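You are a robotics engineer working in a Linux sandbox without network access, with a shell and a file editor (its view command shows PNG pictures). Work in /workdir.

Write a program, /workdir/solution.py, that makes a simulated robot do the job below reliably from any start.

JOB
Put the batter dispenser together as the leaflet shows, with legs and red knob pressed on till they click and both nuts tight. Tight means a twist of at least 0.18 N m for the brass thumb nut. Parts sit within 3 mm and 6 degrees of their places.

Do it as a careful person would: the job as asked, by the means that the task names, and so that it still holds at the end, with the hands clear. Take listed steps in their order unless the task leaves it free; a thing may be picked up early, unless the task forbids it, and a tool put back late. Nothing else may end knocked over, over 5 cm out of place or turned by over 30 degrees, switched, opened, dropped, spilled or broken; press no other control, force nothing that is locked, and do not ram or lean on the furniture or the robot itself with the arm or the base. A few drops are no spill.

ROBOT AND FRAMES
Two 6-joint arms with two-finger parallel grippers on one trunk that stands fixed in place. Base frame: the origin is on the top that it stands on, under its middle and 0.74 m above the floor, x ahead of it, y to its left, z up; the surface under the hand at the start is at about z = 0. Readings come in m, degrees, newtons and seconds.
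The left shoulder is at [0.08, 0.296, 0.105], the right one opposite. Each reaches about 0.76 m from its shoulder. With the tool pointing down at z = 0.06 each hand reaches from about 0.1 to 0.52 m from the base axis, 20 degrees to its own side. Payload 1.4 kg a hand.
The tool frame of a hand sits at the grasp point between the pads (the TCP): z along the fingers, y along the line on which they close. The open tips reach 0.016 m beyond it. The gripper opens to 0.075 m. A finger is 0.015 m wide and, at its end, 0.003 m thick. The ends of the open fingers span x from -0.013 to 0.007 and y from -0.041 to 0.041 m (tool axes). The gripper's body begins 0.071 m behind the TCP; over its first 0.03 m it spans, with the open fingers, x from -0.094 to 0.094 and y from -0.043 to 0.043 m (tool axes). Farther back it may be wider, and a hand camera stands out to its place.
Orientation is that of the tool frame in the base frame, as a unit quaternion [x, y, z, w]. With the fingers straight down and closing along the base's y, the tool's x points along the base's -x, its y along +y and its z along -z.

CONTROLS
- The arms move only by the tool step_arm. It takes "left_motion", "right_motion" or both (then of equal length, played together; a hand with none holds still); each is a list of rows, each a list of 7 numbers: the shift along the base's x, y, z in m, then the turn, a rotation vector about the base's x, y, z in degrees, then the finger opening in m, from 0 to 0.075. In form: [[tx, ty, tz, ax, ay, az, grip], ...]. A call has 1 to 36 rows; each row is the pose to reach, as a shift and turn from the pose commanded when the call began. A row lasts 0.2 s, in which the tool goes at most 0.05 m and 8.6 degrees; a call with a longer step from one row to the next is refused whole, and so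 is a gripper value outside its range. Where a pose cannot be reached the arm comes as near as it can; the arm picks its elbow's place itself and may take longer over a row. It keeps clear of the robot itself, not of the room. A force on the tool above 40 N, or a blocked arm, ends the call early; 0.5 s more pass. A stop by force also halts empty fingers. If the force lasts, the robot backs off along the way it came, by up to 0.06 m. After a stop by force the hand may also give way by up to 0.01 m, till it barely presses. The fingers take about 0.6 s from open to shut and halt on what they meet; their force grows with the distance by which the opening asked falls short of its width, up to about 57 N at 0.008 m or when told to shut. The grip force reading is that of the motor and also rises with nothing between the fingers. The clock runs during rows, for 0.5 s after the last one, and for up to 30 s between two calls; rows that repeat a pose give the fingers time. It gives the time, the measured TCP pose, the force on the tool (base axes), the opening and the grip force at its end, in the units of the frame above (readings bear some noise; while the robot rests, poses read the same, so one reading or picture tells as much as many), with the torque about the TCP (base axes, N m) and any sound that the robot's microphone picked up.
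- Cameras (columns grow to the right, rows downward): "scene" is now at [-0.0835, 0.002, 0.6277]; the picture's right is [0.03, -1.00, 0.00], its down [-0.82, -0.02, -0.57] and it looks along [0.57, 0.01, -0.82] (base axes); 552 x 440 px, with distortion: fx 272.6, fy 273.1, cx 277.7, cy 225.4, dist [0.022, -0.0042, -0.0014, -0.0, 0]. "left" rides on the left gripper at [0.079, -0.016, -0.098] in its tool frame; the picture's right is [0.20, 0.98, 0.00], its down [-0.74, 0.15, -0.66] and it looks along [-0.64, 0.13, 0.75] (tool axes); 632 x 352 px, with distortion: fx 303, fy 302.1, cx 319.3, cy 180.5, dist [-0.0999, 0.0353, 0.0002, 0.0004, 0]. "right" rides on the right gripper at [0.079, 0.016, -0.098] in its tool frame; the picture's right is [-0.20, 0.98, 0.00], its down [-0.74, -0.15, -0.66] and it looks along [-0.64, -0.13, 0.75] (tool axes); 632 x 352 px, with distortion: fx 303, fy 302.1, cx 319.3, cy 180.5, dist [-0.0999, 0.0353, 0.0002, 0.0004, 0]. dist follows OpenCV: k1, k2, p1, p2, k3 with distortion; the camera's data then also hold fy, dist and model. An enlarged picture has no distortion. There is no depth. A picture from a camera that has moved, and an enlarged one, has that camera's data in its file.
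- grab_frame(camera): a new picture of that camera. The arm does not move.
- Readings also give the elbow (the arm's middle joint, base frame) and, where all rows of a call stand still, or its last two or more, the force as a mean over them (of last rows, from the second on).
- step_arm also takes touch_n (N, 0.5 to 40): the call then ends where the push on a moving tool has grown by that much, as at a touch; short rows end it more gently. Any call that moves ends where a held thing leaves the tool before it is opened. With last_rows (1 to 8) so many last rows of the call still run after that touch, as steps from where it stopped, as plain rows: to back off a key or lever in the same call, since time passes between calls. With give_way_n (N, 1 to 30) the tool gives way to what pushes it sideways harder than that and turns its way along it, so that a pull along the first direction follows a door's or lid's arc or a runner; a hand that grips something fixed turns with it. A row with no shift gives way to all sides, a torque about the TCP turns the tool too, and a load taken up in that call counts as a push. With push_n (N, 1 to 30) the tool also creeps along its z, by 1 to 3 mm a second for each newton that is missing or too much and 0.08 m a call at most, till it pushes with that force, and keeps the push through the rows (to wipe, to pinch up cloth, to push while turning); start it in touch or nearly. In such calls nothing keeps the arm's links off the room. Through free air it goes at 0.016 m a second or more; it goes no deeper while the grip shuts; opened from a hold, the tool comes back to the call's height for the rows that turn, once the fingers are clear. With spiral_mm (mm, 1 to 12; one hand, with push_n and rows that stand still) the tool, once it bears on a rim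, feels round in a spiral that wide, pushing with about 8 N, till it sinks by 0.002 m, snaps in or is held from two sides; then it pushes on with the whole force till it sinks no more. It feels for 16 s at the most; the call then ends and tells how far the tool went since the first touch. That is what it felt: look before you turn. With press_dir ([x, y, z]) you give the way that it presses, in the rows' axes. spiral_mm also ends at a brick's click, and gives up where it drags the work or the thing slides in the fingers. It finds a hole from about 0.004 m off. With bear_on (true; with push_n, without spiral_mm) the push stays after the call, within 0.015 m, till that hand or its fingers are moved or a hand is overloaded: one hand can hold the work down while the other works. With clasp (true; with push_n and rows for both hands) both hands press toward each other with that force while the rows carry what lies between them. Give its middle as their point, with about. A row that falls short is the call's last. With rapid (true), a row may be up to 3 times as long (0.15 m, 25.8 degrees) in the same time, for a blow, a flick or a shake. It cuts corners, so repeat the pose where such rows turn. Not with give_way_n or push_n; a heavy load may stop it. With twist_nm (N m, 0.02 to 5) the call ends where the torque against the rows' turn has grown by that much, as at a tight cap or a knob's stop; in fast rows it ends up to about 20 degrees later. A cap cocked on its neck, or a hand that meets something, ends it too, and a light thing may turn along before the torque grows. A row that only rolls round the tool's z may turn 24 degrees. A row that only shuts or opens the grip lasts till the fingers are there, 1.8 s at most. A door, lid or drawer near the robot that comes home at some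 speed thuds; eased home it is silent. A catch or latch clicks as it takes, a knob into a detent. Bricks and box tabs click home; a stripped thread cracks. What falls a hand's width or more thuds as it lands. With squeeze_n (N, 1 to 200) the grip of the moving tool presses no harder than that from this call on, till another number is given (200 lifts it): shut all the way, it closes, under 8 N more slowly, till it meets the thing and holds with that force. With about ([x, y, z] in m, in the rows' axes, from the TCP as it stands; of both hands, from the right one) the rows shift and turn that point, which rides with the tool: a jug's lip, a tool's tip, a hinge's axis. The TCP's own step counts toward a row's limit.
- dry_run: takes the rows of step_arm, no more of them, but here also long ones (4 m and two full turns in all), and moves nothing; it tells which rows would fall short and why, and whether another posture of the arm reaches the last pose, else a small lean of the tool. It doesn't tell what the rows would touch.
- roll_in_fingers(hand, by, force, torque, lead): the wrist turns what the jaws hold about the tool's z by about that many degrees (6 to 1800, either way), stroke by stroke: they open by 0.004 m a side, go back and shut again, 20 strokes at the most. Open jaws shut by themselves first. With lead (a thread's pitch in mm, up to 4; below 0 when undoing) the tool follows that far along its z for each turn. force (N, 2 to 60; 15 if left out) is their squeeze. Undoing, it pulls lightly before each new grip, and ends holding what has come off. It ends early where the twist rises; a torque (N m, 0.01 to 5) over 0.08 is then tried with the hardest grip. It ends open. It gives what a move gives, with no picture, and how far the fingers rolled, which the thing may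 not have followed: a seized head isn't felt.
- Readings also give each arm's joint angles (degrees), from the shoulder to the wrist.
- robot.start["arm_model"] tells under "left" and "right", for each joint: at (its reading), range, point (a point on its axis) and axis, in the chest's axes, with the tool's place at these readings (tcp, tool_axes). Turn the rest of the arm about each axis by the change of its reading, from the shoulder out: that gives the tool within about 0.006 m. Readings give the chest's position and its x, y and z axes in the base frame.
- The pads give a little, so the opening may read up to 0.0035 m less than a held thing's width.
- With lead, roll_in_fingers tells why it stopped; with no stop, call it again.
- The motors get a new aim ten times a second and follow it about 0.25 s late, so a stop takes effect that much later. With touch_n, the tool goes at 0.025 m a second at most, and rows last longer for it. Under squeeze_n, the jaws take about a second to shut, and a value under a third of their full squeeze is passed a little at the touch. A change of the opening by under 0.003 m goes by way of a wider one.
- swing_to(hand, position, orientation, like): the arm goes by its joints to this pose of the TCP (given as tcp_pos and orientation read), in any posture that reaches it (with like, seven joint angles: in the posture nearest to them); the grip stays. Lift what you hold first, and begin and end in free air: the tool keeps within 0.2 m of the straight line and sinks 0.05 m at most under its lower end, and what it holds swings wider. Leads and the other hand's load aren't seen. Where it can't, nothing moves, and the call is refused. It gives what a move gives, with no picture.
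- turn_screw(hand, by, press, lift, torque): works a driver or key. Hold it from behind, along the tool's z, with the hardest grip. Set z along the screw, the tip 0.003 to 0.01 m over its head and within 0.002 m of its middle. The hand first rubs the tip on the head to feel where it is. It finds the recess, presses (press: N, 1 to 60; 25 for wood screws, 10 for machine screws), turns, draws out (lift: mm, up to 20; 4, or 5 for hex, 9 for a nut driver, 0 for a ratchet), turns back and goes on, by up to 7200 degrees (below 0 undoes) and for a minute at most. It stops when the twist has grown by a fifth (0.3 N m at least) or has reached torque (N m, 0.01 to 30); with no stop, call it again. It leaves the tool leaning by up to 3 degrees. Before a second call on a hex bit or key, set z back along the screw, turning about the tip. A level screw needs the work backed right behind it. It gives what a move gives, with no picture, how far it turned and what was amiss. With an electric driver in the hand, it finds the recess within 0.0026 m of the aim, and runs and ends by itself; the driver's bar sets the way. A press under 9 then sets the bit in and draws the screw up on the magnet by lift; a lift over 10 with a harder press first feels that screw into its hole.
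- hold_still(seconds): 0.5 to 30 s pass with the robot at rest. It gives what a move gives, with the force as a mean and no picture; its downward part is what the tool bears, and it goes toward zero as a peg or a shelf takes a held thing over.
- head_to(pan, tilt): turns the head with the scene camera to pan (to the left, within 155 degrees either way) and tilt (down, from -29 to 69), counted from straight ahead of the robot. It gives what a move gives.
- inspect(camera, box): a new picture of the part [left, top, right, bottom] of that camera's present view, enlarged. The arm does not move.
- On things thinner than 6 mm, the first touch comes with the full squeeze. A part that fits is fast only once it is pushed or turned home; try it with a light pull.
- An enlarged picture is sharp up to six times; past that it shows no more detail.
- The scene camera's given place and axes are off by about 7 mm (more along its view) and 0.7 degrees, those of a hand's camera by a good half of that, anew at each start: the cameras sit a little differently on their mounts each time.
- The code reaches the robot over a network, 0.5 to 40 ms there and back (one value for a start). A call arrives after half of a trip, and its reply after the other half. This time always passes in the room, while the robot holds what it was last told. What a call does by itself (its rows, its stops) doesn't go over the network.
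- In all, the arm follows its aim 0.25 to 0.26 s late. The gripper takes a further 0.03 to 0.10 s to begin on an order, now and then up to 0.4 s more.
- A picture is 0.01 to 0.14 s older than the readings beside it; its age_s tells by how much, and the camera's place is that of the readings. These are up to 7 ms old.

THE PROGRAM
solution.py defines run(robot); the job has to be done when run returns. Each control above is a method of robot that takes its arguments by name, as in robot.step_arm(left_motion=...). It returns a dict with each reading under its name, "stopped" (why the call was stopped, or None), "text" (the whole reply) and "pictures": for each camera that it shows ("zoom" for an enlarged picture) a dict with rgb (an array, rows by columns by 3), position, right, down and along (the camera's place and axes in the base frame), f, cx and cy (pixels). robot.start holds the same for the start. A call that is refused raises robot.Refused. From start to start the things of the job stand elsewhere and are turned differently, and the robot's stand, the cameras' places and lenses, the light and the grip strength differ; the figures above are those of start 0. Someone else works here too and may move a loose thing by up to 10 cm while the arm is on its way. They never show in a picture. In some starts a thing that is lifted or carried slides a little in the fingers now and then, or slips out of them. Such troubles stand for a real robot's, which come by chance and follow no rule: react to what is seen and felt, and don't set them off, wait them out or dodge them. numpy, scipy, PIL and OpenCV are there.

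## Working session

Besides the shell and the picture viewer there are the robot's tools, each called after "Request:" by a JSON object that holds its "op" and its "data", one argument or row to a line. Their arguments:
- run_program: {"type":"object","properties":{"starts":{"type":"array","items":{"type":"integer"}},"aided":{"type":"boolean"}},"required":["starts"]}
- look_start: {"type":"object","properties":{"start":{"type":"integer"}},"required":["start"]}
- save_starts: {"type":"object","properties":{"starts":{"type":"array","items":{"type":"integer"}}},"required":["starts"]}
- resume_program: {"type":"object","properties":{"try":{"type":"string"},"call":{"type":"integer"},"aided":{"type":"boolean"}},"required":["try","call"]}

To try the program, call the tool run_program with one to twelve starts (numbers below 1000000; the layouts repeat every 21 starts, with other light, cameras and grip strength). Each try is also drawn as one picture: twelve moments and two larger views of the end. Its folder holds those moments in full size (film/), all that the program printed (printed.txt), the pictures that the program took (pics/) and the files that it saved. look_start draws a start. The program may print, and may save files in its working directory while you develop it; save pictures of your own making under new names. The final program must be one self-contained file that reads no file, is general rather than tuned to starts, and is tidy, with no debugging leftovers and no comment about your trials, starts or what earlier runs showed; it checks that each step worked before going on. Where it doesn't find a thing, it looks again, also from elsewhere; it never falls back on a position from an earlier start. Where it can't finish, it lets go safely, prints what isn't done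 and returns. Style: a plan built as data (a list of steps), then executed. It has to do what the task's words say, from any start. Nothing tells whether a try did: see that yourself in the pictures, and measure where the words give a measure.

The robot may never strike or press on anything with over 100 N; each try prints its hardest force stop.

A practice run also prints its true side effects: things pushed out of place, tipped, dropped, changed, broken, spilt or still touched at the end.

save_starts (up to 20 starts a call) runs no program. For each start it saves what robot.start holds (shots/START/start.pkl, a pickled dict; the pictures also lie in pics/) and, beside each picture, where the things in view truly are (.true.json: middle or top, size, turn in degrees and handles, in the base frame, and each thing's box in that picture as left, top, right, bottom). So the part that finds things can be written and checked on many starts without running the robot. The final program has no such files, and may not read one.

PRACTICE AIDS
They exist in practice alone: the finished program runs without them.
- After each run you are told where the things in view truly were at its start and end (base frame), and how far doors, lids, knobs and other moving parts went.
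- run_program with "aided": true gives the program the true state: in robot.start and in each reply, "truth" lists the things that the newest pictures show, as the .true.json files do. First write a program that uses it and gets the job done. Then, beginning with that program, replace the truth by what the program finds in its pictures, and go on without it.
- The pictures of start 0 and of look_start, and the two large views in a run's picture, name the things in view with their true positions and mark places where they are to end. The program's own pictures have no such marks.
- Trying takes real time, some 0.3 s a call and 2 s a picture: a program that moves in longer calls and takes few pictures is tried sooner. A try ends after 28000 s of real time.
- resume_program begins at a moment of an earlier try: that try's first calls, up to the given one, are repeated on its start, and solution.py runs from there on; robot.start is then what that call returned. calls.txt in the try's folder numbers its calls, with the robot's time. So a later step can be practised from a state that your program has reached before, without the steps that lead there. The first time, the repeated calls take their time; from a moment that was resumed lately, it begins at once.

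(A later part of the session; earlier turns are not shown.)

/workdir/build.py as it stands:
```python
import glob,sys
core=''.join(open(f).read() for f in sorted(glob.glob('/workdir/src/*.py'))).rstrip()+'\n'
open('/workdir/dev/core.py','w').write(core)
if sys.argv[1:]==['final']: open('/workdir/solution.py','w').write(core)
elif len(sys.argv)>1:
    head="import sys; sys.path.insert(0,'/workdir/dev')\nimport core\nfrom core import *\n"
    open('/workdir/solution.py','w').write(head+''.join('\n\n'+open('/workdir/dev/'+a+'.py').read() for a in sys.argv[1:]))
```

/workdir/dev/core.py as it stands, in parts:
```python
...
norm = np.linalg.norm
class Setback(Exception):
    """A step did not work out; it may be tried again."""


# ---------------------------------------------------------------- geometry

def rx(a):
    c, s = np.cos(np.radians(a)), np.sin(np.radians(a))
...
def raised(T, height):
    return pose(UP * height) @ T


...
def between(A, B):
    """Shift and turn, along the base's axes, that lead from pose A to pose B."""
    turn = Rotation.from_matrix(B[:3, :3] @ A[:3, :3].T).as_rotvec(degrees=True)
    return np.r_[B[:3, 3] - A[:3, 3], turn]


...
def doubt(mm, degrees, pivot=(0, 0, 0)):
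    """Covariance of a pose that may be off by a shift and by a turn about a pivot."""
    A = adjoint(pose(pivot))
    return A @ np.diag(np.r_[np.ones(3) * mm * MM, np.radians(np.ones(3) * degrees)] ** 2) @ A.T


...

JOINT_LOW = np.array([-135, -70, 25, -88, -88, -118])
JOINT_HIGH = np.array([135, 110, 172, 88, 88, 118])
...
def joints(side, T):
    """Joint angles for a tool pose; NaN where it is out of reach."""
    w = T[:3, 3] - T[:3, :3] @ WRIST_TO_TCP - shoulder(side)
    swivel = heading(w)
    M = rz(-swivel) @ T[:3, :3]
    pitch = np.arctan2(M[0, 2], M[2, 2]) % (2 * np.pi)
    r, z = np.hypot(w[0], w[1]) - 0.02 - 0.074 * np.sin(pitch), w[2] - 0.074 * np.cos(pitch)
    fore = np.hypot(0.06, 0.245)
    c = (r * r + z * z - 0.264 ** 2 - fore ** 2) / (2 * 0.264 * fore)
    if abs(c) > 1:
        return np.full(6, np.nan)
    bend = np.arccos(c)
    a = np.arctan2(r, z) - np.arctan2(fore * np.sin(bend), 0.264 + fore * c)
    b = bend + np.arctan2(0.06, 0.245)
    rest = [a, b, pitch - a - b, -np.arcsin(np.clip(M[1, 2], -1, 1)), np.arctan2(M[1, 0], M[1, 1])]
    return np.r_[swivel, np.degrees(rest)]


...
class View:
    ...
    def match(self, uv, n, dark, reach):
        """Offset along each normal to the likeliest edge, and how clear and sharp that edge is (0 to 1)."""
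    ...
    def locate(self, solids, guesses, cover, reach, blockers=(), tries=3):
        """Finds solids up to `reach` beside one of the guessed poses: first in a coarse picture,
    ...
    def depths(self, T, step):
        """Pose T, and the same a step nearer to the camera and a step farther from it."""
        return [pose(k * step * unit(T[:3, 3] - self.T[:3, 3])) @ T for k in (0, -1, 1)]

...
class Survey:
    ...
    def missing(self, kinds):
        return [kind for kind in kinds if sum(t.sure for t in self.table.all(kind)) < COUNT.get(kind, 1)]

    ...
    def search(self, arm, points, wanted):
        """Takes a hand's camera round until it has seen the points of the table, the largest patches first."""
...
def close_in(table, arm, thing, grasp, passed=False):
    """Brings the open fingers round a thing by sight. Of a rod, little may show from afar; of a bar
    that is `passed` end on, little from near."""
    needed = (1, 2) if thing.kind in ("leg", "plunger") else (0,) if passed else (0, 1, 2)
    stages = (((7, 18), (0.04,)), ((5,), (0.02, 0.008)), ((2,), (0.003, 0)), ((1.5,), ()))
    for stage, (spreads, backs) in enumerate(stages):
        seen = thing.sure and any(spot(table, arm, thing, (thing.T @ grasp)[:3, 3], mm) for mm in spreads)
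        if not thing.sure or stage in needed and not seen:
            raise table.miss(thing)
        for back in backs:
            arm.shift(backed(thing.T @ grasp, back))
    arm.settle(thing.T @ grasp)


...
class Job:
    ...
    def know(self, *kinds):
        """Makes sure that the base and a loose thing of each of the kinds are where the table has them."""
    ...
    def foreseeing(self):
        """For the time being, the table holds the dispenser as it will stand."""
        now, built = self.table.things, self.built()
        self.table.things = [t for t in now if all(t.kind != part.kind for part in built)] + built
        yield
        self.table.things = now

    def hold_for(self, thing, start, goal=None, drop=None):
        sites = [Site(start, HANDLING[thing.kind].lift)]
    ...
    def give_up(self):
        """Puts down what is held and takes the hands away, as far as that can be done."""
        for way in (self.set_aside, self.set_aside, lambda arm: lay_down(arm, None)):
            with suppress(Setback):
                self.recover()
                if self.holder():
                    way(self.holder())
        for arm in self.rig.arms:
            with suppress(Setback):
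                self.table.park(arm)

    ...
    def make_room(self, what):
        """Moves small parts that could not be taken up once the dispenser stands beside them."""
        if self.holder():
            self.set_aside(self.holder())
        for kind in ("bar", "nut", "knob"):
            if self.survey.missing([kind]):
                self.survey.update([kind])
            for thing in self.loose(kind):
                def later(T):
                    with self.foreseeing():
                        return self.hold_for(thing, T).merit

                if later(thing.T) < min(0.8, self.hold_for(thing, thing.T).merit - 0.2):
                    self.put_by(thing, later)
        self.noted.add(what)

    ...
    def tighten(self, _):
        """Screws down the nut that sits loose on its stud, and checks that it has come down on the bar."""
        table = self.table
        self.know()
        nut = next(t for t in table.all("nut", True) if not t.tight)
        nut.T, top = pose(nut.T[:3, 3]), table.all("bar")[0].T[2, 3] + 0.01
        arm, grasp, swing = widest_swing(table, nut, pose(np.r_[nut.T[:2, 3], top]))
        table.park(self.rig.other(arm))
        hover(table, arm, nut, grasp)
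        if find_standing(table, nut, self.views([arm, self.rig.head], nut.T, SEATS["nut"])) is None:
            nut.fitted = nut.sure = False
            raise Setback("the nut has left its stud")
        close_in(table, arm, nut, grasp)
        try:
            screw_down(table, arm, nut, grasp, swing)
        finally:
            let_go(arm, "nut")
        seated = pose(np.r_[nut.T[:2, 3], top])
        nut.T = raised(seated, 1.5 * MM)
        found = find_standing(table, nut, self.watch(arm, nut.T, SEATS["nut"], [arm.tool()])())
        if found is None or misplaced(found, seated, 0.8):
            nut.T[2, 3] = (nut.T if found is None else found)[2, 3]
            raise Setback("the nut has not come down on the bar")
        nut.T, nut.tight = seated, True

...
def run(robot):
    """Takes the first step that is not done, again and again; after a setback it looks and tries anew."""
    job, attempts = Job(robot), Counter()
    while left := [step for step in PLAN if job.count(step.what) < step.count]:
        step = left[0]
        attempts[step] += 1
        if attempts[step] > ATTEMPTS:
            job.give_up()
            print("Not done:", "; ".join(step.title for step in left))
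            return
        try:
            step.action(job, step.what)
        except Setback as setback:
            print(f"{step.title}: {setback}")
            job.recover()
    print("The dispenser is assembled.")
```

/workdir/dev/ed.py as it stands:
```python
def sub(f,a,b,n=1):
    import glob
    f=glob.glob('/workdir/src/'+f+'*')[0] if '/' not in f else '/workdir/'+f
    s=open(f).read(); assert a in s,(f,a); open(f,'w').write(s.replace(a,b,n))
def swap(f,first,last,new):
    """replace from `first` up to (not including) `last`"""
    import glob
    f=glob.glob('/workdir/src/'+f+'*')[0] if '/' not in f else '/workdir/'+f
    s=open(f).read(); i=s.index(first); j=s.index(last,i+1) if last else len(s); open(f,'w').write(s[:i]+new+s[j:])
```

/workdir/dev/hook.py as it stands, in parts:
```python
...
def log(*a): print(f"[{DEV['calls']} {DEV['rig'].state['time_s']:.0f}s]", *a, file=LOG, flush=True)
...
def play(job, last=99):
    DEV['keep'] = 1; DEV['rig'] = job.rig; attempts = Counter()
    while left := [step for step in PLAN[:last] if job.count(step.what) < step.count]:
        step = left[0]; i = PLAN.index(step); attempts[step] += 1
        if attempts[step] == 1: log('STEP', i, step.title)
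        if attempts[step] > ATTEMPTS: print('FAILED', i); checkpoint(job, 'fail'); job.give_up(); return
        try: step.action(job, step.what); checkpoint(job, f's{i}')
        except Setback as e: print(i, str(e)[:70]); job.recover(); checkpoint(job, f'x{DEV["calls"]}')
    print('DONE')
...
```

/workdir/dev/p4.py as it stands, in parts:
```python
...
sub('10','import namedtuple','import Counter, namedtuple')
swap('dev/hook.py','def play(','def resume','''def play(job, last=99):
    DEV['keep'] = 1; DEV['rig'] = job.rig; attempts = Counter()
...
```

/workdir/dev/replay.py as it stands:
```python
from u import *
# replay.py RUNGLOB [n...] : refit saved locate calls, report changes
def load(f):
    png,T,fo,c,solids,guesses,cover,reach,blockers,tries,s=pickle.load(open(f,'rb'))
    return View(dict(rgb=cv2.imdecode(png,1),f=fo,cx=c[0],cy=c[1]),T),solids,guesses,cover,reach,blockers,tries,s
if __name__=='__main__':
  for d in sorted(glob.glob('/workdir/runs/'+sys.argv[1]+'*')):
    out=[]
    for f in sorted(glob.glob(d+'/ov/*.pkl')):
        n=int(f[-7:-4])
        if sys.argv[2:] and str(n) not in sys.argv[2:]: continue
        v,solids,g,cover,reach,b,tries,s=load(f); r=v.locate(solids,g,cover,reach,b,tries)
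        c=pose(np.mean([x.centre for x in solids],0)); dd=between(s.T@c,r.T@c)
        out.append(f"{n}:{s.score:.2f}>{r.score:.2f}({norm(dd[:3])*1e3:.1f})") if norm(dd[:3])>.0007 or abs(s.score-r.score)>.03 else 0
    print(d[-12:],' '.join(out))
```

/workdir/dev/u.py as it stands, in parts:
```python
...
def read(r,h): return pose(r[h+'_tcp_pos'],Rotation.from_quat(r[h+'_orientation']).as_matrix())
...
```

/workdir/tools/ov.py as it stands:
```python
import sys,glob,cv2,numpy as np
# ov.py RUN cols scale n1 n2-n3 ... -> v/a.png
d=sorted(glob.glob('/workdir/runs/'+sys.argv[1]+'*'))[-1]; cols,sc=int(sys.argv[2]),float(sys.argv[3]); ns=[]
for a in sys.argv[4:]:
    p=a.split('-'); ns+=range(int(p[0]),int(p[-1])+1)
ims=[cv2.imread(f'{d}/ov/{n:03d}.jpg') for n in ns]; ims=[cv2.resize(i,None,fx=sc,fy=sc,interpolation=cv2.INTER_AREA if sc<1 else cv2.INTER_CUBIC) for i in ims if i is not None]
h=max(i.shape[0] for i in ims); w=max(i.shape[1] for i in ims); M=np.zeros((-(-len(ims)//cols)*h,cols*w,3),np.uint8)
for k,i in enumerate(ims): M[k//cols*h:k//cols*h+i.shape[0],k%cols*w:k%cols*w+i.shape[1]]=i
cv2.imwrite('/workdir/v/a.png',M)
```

```bash
cd /workdir && sed -n 76,112p runs/038_start89/log.txt | cut -c1-190 && cat > dev/t89.py <<'EOF'
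from replay import *
for n in (59,60,61,62,63,64,65,66):
    f=f'/workdir/runs/038_start89/ov/{n:03d}.pkl'
    v,solids,g,cover,reach,b,tries,s=load(f)
    if len(solids)<4: continue
    out=[f'{n} reach {reach*1e3:.0f} g{len(g)} was {s.score:.2f} {np.round(between(g[0],s.T)[:3]*1e3)}']
    for step in (0.007,0.012):
        r=v.locate(solids,v.depths(g[0],step),cover,reach,b,tries)
        out.append(f'{r.score:.2f} {np.round(between(g[0],r.T)[:3]*1e3)}')
    print(' | '.join(out))
EOF
cd dev && OMP_NUM_THREADS=1 python3 t89.py
```

```text
[97 134s] placed (-0.5 0.5 -0.0 -0.2 -0.1 -0.0)
[97 134s] checkpoint s1 97
[97 134s] STEP 2 clear the room round the base
[97 134s] checkpoint s2 97
[97 134s] STEP 3 press in leg 1
[98 134s] HOLD leg 1.02 left 45 [70, 70] (465 426 10)
[102 152s]    see 060 left grp5 0.28 519 (-7.1 3.6 3.3 -0.0 -0.0 -0.9)
[103 152s]    see 061 left grp5 0.40 433 (-9.1 4.9 -8.2 0.3 -0.2 -0.5)
[105 157s]    see 062 left grp5 0.24 544 (-3.8 2.3 0.1 0.3 -0.1 -2.4)
[105 157s] MISS leg
[105 157s] SETBACK the leg is not where it was
[105 157s] checkpoint x105 105
[107 157s]    see 063 scene grp5 0.52 620 (68.1 67.3 1.2 0.2 0.1 -96.3)
[107 157s] HOLD leg 1.02 left 45 [70, 70] (465 426 10)
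[110 166s]    see 064 left grp5 0.29 538 (-4.2 3.1 2.8 0.2 -0.4 1.5)
[111 166s]    see 065 left grp5 0.40 472 (-7.4 3.7 -9.5 0.5 -0.2 -1.2)
[113 171s]    see 066 left grp5 0.27 529 (-2.7 -1.8 -2.7 0.3 -0.1 -1.2)
[113 171s] MISS leg
[113 171s] SETBACK the leg is not where it was
[113 171s] checkpoint x113 113
[115 171s]    see 067 scene grp5 0.54 620 (68.3 67.4 0.9 0.2 0.1 -96.3)
[115 171s] HOLD leg 1.02 left 45 [70, 70] (465 427 10)
[118 180s]    see 068 left grp5 0.28 530 (-6.4 2.9 4.1 -0.1 -0.1 -1.2)
[119 180s]    see 069 left grp5 0.39 465 (-9.1 4.6 -8.1 0.3 -0.1 -0.6)
[121 186s]    see 070 left grp5 0.25 533 (-3.0 1.8 -0.5 0.3 -0.0 -2.9)
[121 186s] MISS leg
[121 186s] SETBACK the leg is not where it was
[121 186s] checkpoint x121 121
[123 186s]    see 071 scene grp5 0.54 620 (68.2 67.4 1.0 0.2 0.2 -96.3)
[123 186s] HOLD leg 1.02 left 45 [70, 70] (465 427 10)
[126 197s]    see 072 left grp5 0.27 521 (-4.9 2.0 3.4 0.1 -0.1 -1.9)
[127 197s]    see 073 left grp5 0.40 436 (-9.5 4.7 -7.8 0.3 -0.1 -0.2)
[129 203s]    see 074 left grp5 0.40 541 (-8.0 4.2 -7.5 0.9 -0.3 -1.0)
[132 206s]    see 075 left grp5 0.50 688 (-1.6 1.5 1.5 0.3 -0.1 0.9)
[135 209s]    see 076 left grp5 0.56 673 (-0.1 0.1 0.2 0.1 0.0 0.1)
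[141 217s] picked  F(0.6 -0.7 -0.4) M(0.00 -0.05 -0.02) a-r(3.2 -0.5 7.0) w10.6 off (1.5 0.0 0.6 0.0 0.1 0.0)
[145 230s]    see 077 right grp6 0.64 550 (-3.4 1.8 -0.9 -0.3 0.3 -0.0)
60 reach 21 g1 was 0.28 [-6.  3.  3.] | 0.30 [-8.  5.  7.] | 0.28 [-10.   6.   8.]
61 reach 54 g1 was 0.40 [-8.  5. -8.] | 0.40 [-8.  5. -8.] | 0.40 [-8.  5. -8.]
62 reach 15 g1 was 0.24 [-1.  2.  0.] | 0.29 [-12.   7.   5.] | 0.30 [-13.   7.   5.]
63 reach 13 g36 was 0.52 [1. 0. 1.] | 0.17 [ 7.  3. -6.] | 0.17 [ 2.  1. -1.]
64 reach 21 g1 was 0.29 [-5.  4.  3.] | 0.30 [-12.   6.   8.] | 0.30 [-14.   7.   9.]
65 reach 54 g1 was 0.40 [-6.  4. -9.] | 0.39 [ -4.   4. -10.] | 0.40 [-6.  4. -9.]
66 reach 15 g1 was 0.27 [-1. -2. -2.] | 0.32 [ -1.   2. -10.] | 0.30 [-14.   7.   6.]
```

```bash
cd /workdir && python3 tools/ov.py 038_start89 2 1 60 61 74 75
```

```text
(no output)
```

View /workdir/v/a.png

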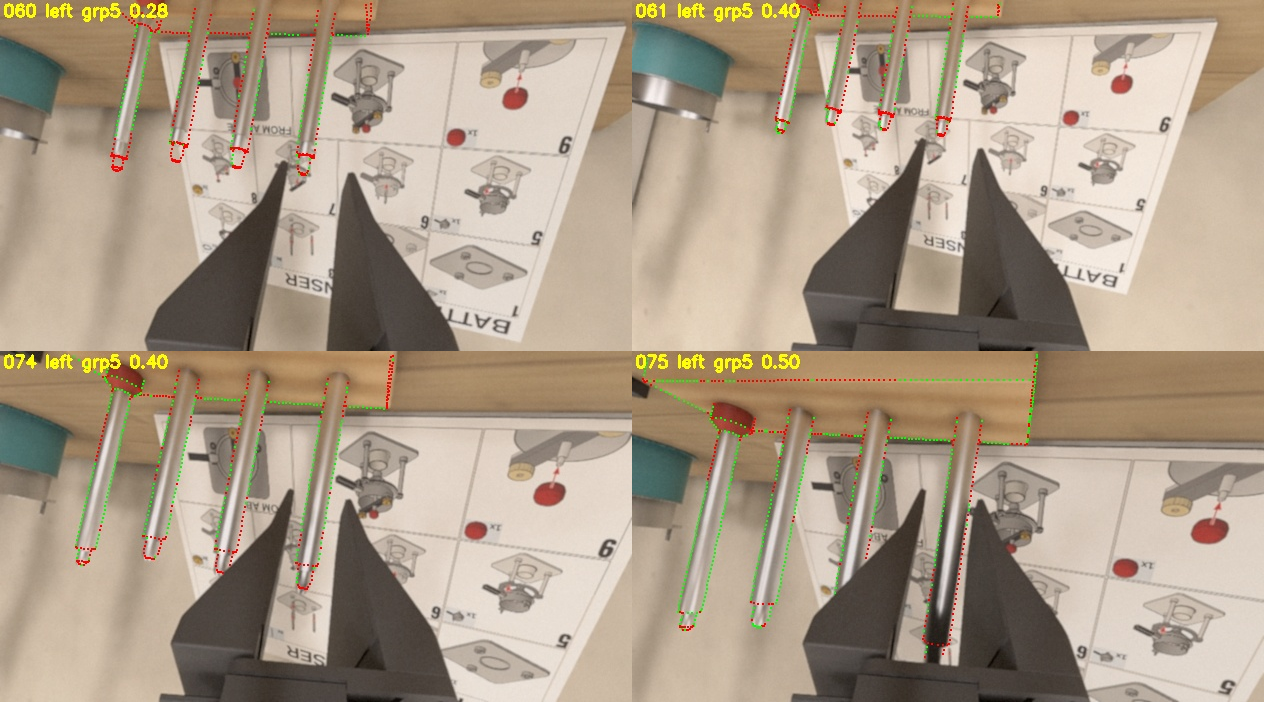

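```bash
cd /workdir && cat > dev/t89.py <<'EOF'
from replay import *
for n in (60,61,62,64,65,66,68,69,70,72,73):
    f=f'/workdir/runs/038_start89/ov/{n:03d}.pkl'
    v,solids,g,cover,reach,b,tries,s=load(f)
    out=[f'{n} reach {reach*1e3:.0f} was {s.score:.2f} {np.round(between(g[0],s.T)[:3]*1e3)}']
    for mm,zs in ((10,(0,)),(7,(0,-.007,.007)),(5,(0,-.005,.005))):
        cover=doubt((mm, mm, min(0.6 * mm, 6)), (0.5, 0.5, min(mm / 2, 5)))
        r=v.locate(solids,[raised(g[0],z) for z in zs],cover,3*mm*MM,b,tries)
        out.append(f'{r.score:.2f} {np.round(between(g[0],r.T)[:3]*1e3)}')
    print(' | '.join(out))
EOF
cd dev && OMP_NUM_THREADS=1 python3 t89.py
```

```text
60 reach 21 was 0.28 [-6.  3.  3.] | 0.41 [-7.  5. -9.] | 0.39 [ -5.   4. -10.] | 0.41 [ -6.   4. -10.]
61 reach 54 was 0.40 [-8.  5. -8.] | 0.40 [-8.  5. -8.] | 0.39 [ -5.   4. -10.] | 0.39 [-6.  4. -9.]
62 reach 15 was 0.24 [-1.  2.  0.] | 0.32 [-0.  2. -9.] | 0.32 [-0.  2. -9.] | 0.31 [-1.  3. -9.]
64 reach 21 was 0.29 [-5.  4.  3.] | 0.41 [-5.  4. -9.] | 0.40 [ -5.   4. -10.] | 0.41 [-5.  4. -9.]
65 reach 54 was 0.40 [-6.  4. -9.] | 0.40 [-5.  4. -9.] | 0.39 [ -4.   4. -10.] | 0.39 [-4.  4. -9.]
66 reach 15 was 0.27 [-1. -2. -2.] | 0.44 [-10.   7.  -5.] | 0.32 [ -1.   2. -10.] | 0.27 [-1. -2. -2.]
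68 reach 21 was 0.28 [-5.  3.  4.] | 0.40 [-6.  4. -9.] | 0.39 [ -4.   4. -10.] | 0.28 [-5.  2.  6.]
69 reach 54 was 0.39 [-8.  5. -8.] | 0.40 [ -5.   4. -10.] | 0.40 [ -4.   3. -11.] | 0.40 [ -5.   4. -10.]
70 reach 15 was 0.25 [ 1.  2. -0.] | 0.31 [-1.  2. -9.] | 0.32 [-0.  2. -9.] | 0.31 [-1.  2. -9.]
72 reach 21 was 0.27 [-2.  2.  4.] | 0.41 [-7.  5. -8.] | 0.40 [ -5.   3. -10.] | 0.41 [-7.  4. -9.]
73 reach 54 was 0.40 [-9.  5. -7.] | 0.39 [-9.  5. -8.] | 0.39 [ -4.   3. -11.] | 0.39 [-7.  4. -9.]
```

```bash
cd /workdir/dev && python3 - <<'EOF'
from ed import *
sub('80_','stages = (((7, 18), (0.04,)),','stages = (((7, 10, 18), (0.04,)),')
sub('10_','JOINT_LOW = np.array([-135, -70, 25,','JOINT_LOW = np.array([-135, -70, 32,')
sub('10_','''    if abs(c) > 1:
        return np.full(6, np.nan)
    bend = np.arccos(c)
''','''    if abs(c) > 1.02:
        return np.full(6, np.nan)
    c = np.clip(c, -1, 1)
    bend = np.arccos(c)
''')
sub('90_','''        for kind in ("bar", "nut", "knob"):
            if self.survey.missing([kind]):
''','''        for kind in ("bar", "nut", "knob"):
            self.know()
            if self.survey.missing([kind]):
''')
EOF
cd .. && python3 build.py && cd dev && export OMP_NUM_THREADS=1 && timeout 570 python3 plansim.py 0 1 2 3 4 5 6 7 8 9 10 11
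```

```text
0 ok bar:r34 >  18s
1 ok swl60 kno:r-24 >  25s
2 ok fun:r34 >  28s
3 ok bar:l45 > barX HO:l68(0.9) nut:r-12(0.2) >  78s
4 ok fun:r40 >  19s
5 ok   22s
6 ok bar:r20 >  24s
7 ok nut:l49(0.5) swl36  21s
8 ok   23s
9 ok fun:r60 > bar:r45(0.5)  32s
10 ok nut:r12 > bar:r12 >  29s
11 ok   24s
```

```bash
cd /workdir/dev && export OMP_NUM_THREADS=1 && timeout 570 python3 plansim.py 12 14 15 16 17 18 19 20
```

```text
12 ok   29s
14 ok   19s
15 ok fun:r54 >  26s
16 ok bar:r40(0.5)  25s
17 ok fun:r40 >  19s
18 ok nut:l40 >  20s
19 ok fun:r45 > bar:r45(0.6) > bar:r49(0.3)  33s
20 ok   29s
```

```bash
cd /workdir/dev && export OMP_NUM_THREADS=1 && sed -i 's/JOINT_LOW = np.array(\[-135, -70, 32,/JOINT_LOW = np.array([-135, -70, 25,/' core.py && timeout 570 python3 plansim.py 7 19 1; sed -i 's/JOINT_LOW = np.array(\[-135, -70, 25,/JOINT_LOW = np.array([-135, -70, 29,/' core.py && python3 plansim.py 7 19 1; grep -n -B8 "Traceback\|Error" ../runs/038_start87/printed.txt | head -30; tail -12 ../runs/038_start87/log.txt | cut -c1-170
```

```text
7 ok nut:l49(0.5) swl42  26s
19 ok fun:r45 > bar:r45 > bar:r49(0.5)  39s
1 ok kno:r-24 >  32s
7 ok nut:l49(0.5) swl48  25s
19 ok fun:r45 > bar:r45 > bar:r49(0.5)  34s
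1 ok kno:r-24 >  30s
1-2 out of the left arm's reach
2-2 out of the left arm's reach
3-/workdir/dev/core.py:290: RuntimeWarning: invalid value encountered in cast
4-  n = (norm(B - A, axis=1) / step).astype(int) + 1
5:Traceback (most recent call last):
--
48-    return Edges(*map(np.concatenate, zip(*pieces)))
49-                                      ~~~^^^^^^^^^
50-  File "/workdir/dev/core.py", line 291, in own_edges
51-    i = np.repeat(np.arange(len(n)), n)
53-    return _wrapfunc(a, 'repeat', repeats, axis=axis)
55-    return bound(*args, **kwds)
56:ValueError: repeats may not contain negative values.
[121 158s] STEP 2 clear the room round the base
[121 158s] PUTBY bar
[121 158s] HOLD bar 1.01 left 40 [180, 0] (177 -274 0)
[122 165s] SETBACK out of the left arm's reach
[122 165s] checkpoint x122 122
[122 165s] PUTBY bar
[122 165s] HOLD bar 0.68 left 45 [180, 180] (177 -274 0)
[122 165s] SETBACK out of the left arm's reach
[122 165s] checkpoint x122 122
[122 165s] PUTBY bar
[122 165s] HOLD bar 0.62 left -24 [0, 0] (177 -274 0)
[125 172s]    see 063 left grp4 0.71 202 (-3.2 -2.8 4.1 0.0 0.1 -0.6)
```

```bash
cd /workdir/dev && python3 - <<'EOF'
from ed import *
sub('10_','JOINT_LOW = np.array([-135, -70, 32,','JOINT_LOW = np.array([-135, -70, 29,')
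sub('90_','''        yield
        self.table.things = now
''','''        try:
            yield
        finally:
            self.table.things = now
''')
EOF
cd .. && python3 build.py && python3 - <<'EOF'
import glob,re,numpy as np
for d in sorted(glob.glob('/workdir/runs/03[1248]_start*')+glob.glob('/workdir/runs/029_start*')):
    try: L=open(d+'/log.txt').read().splitlines()
    except: continue
    kind='';out=[];t0=0
    for l in L:
        m=re.search(r'HOLD (\w+)',l)
        if m: kind=m[1]
        t=int(re.match(r'\[\d+ (\d+)s',l)[1]) if l.startswith('[') else 0
        if ' picked ' in l: t0=t
        m=re.search(r'slid \(([^)]*)\)',l)
        if m:
            v=np.array(list(map(float,m[1].split())))
            if np.linalg.norm(v[:3])>4.5 or np.linalg.norm(v[3:])>5.5: out.append(f'{kind}:{np.linalg.norm(v[:3]):.0f}/{np.linalg.norm(v[3:]):.0f}')
        if 'reply' in l and 'left the tool' in l: out.append(f'OUT-{kind}+{t-t0}s')
    if out: print(d.split('/')[-1],' '.join(out))
EOF
```

```text
029_start1 funnel:9/4
029_start2 nut:6/2 nut:7/2
029_start4 funnel:5/3
029_start5 plunger:5/1 plunger:5/2
029_start6 nut:5/3 nut:5/1
029_start7 cup:15/1 nut:5/1
029_start9 funnel:5/3 funnel:5/4 funnel:8/1 funnel:7/2 funnel:6/1 funnel:5/1
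031_start11 leg:6/0 OUT-ring+4s
031_start12 funnel:9/5
031_start14 funnel:8/4
031_start19 funnel:5/1
031_start25 funnel:5/2
032_start42 leg:7/0 funnel:6/3
032_start46 funnel:6/5
032_start49 OUT-bar+3s
032_start50 leg:7/0
032_start58 funnel:5/2
034_start62 ring:4/7 plunger:5/1
034_start63 leg:5/3 leg:10/5
034_start74 OUT-nut+2s
038_start81 OUT-bar+3s
038_start83 ring:3/6
038_start85 bar:8/1
038_start88 funnel:5/4 plunger:5/1 plunger:5/1 OUT-nut+3s
```

```bash
cd /workdir/dev && python3 - <<'EOF'
from ed import *
sub('10_','''    """A step did not work out; it may be tried again."""

''','''    """A step did not work out; it may be tried again."""


TROUBLE = (Setback, ValueError, IndexError)  # a fit that breaks down is a setback as well

''')
sub('90_','with suppress(Setback):','with suppress(*TROUBLE):',2)
sub('90_','except Setback as setback:','except TROUBLE as setback:')
sub('dev/hook.py',"except Setback as e: print(i, str(e)[:70]);","except TROUBLE as e: print(i, str(e)[:70]); import traceback; log(traceback.format_exc()) if not isinstance(e, Setback) else 0;")
EOF
cd .. && python3 build.py hook full && python3 tools/names.py
```

```text
unused local step in outline
unused local coarse in best_turn
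unused local shift in frames
unused local marks in follow
unused local T in escape
unused local shares in escape
unused local up in escape
unused local back in escape
unused local turns in sweep
unused local blockers in sweep
unused local start in find_fingers
unused local radius in enter
unused local under in goals
unused local base in built
unused local yaws in spots
unused globals ['THREAD', '_', 'run']
unused methods []
long lines [] lines 2193
```

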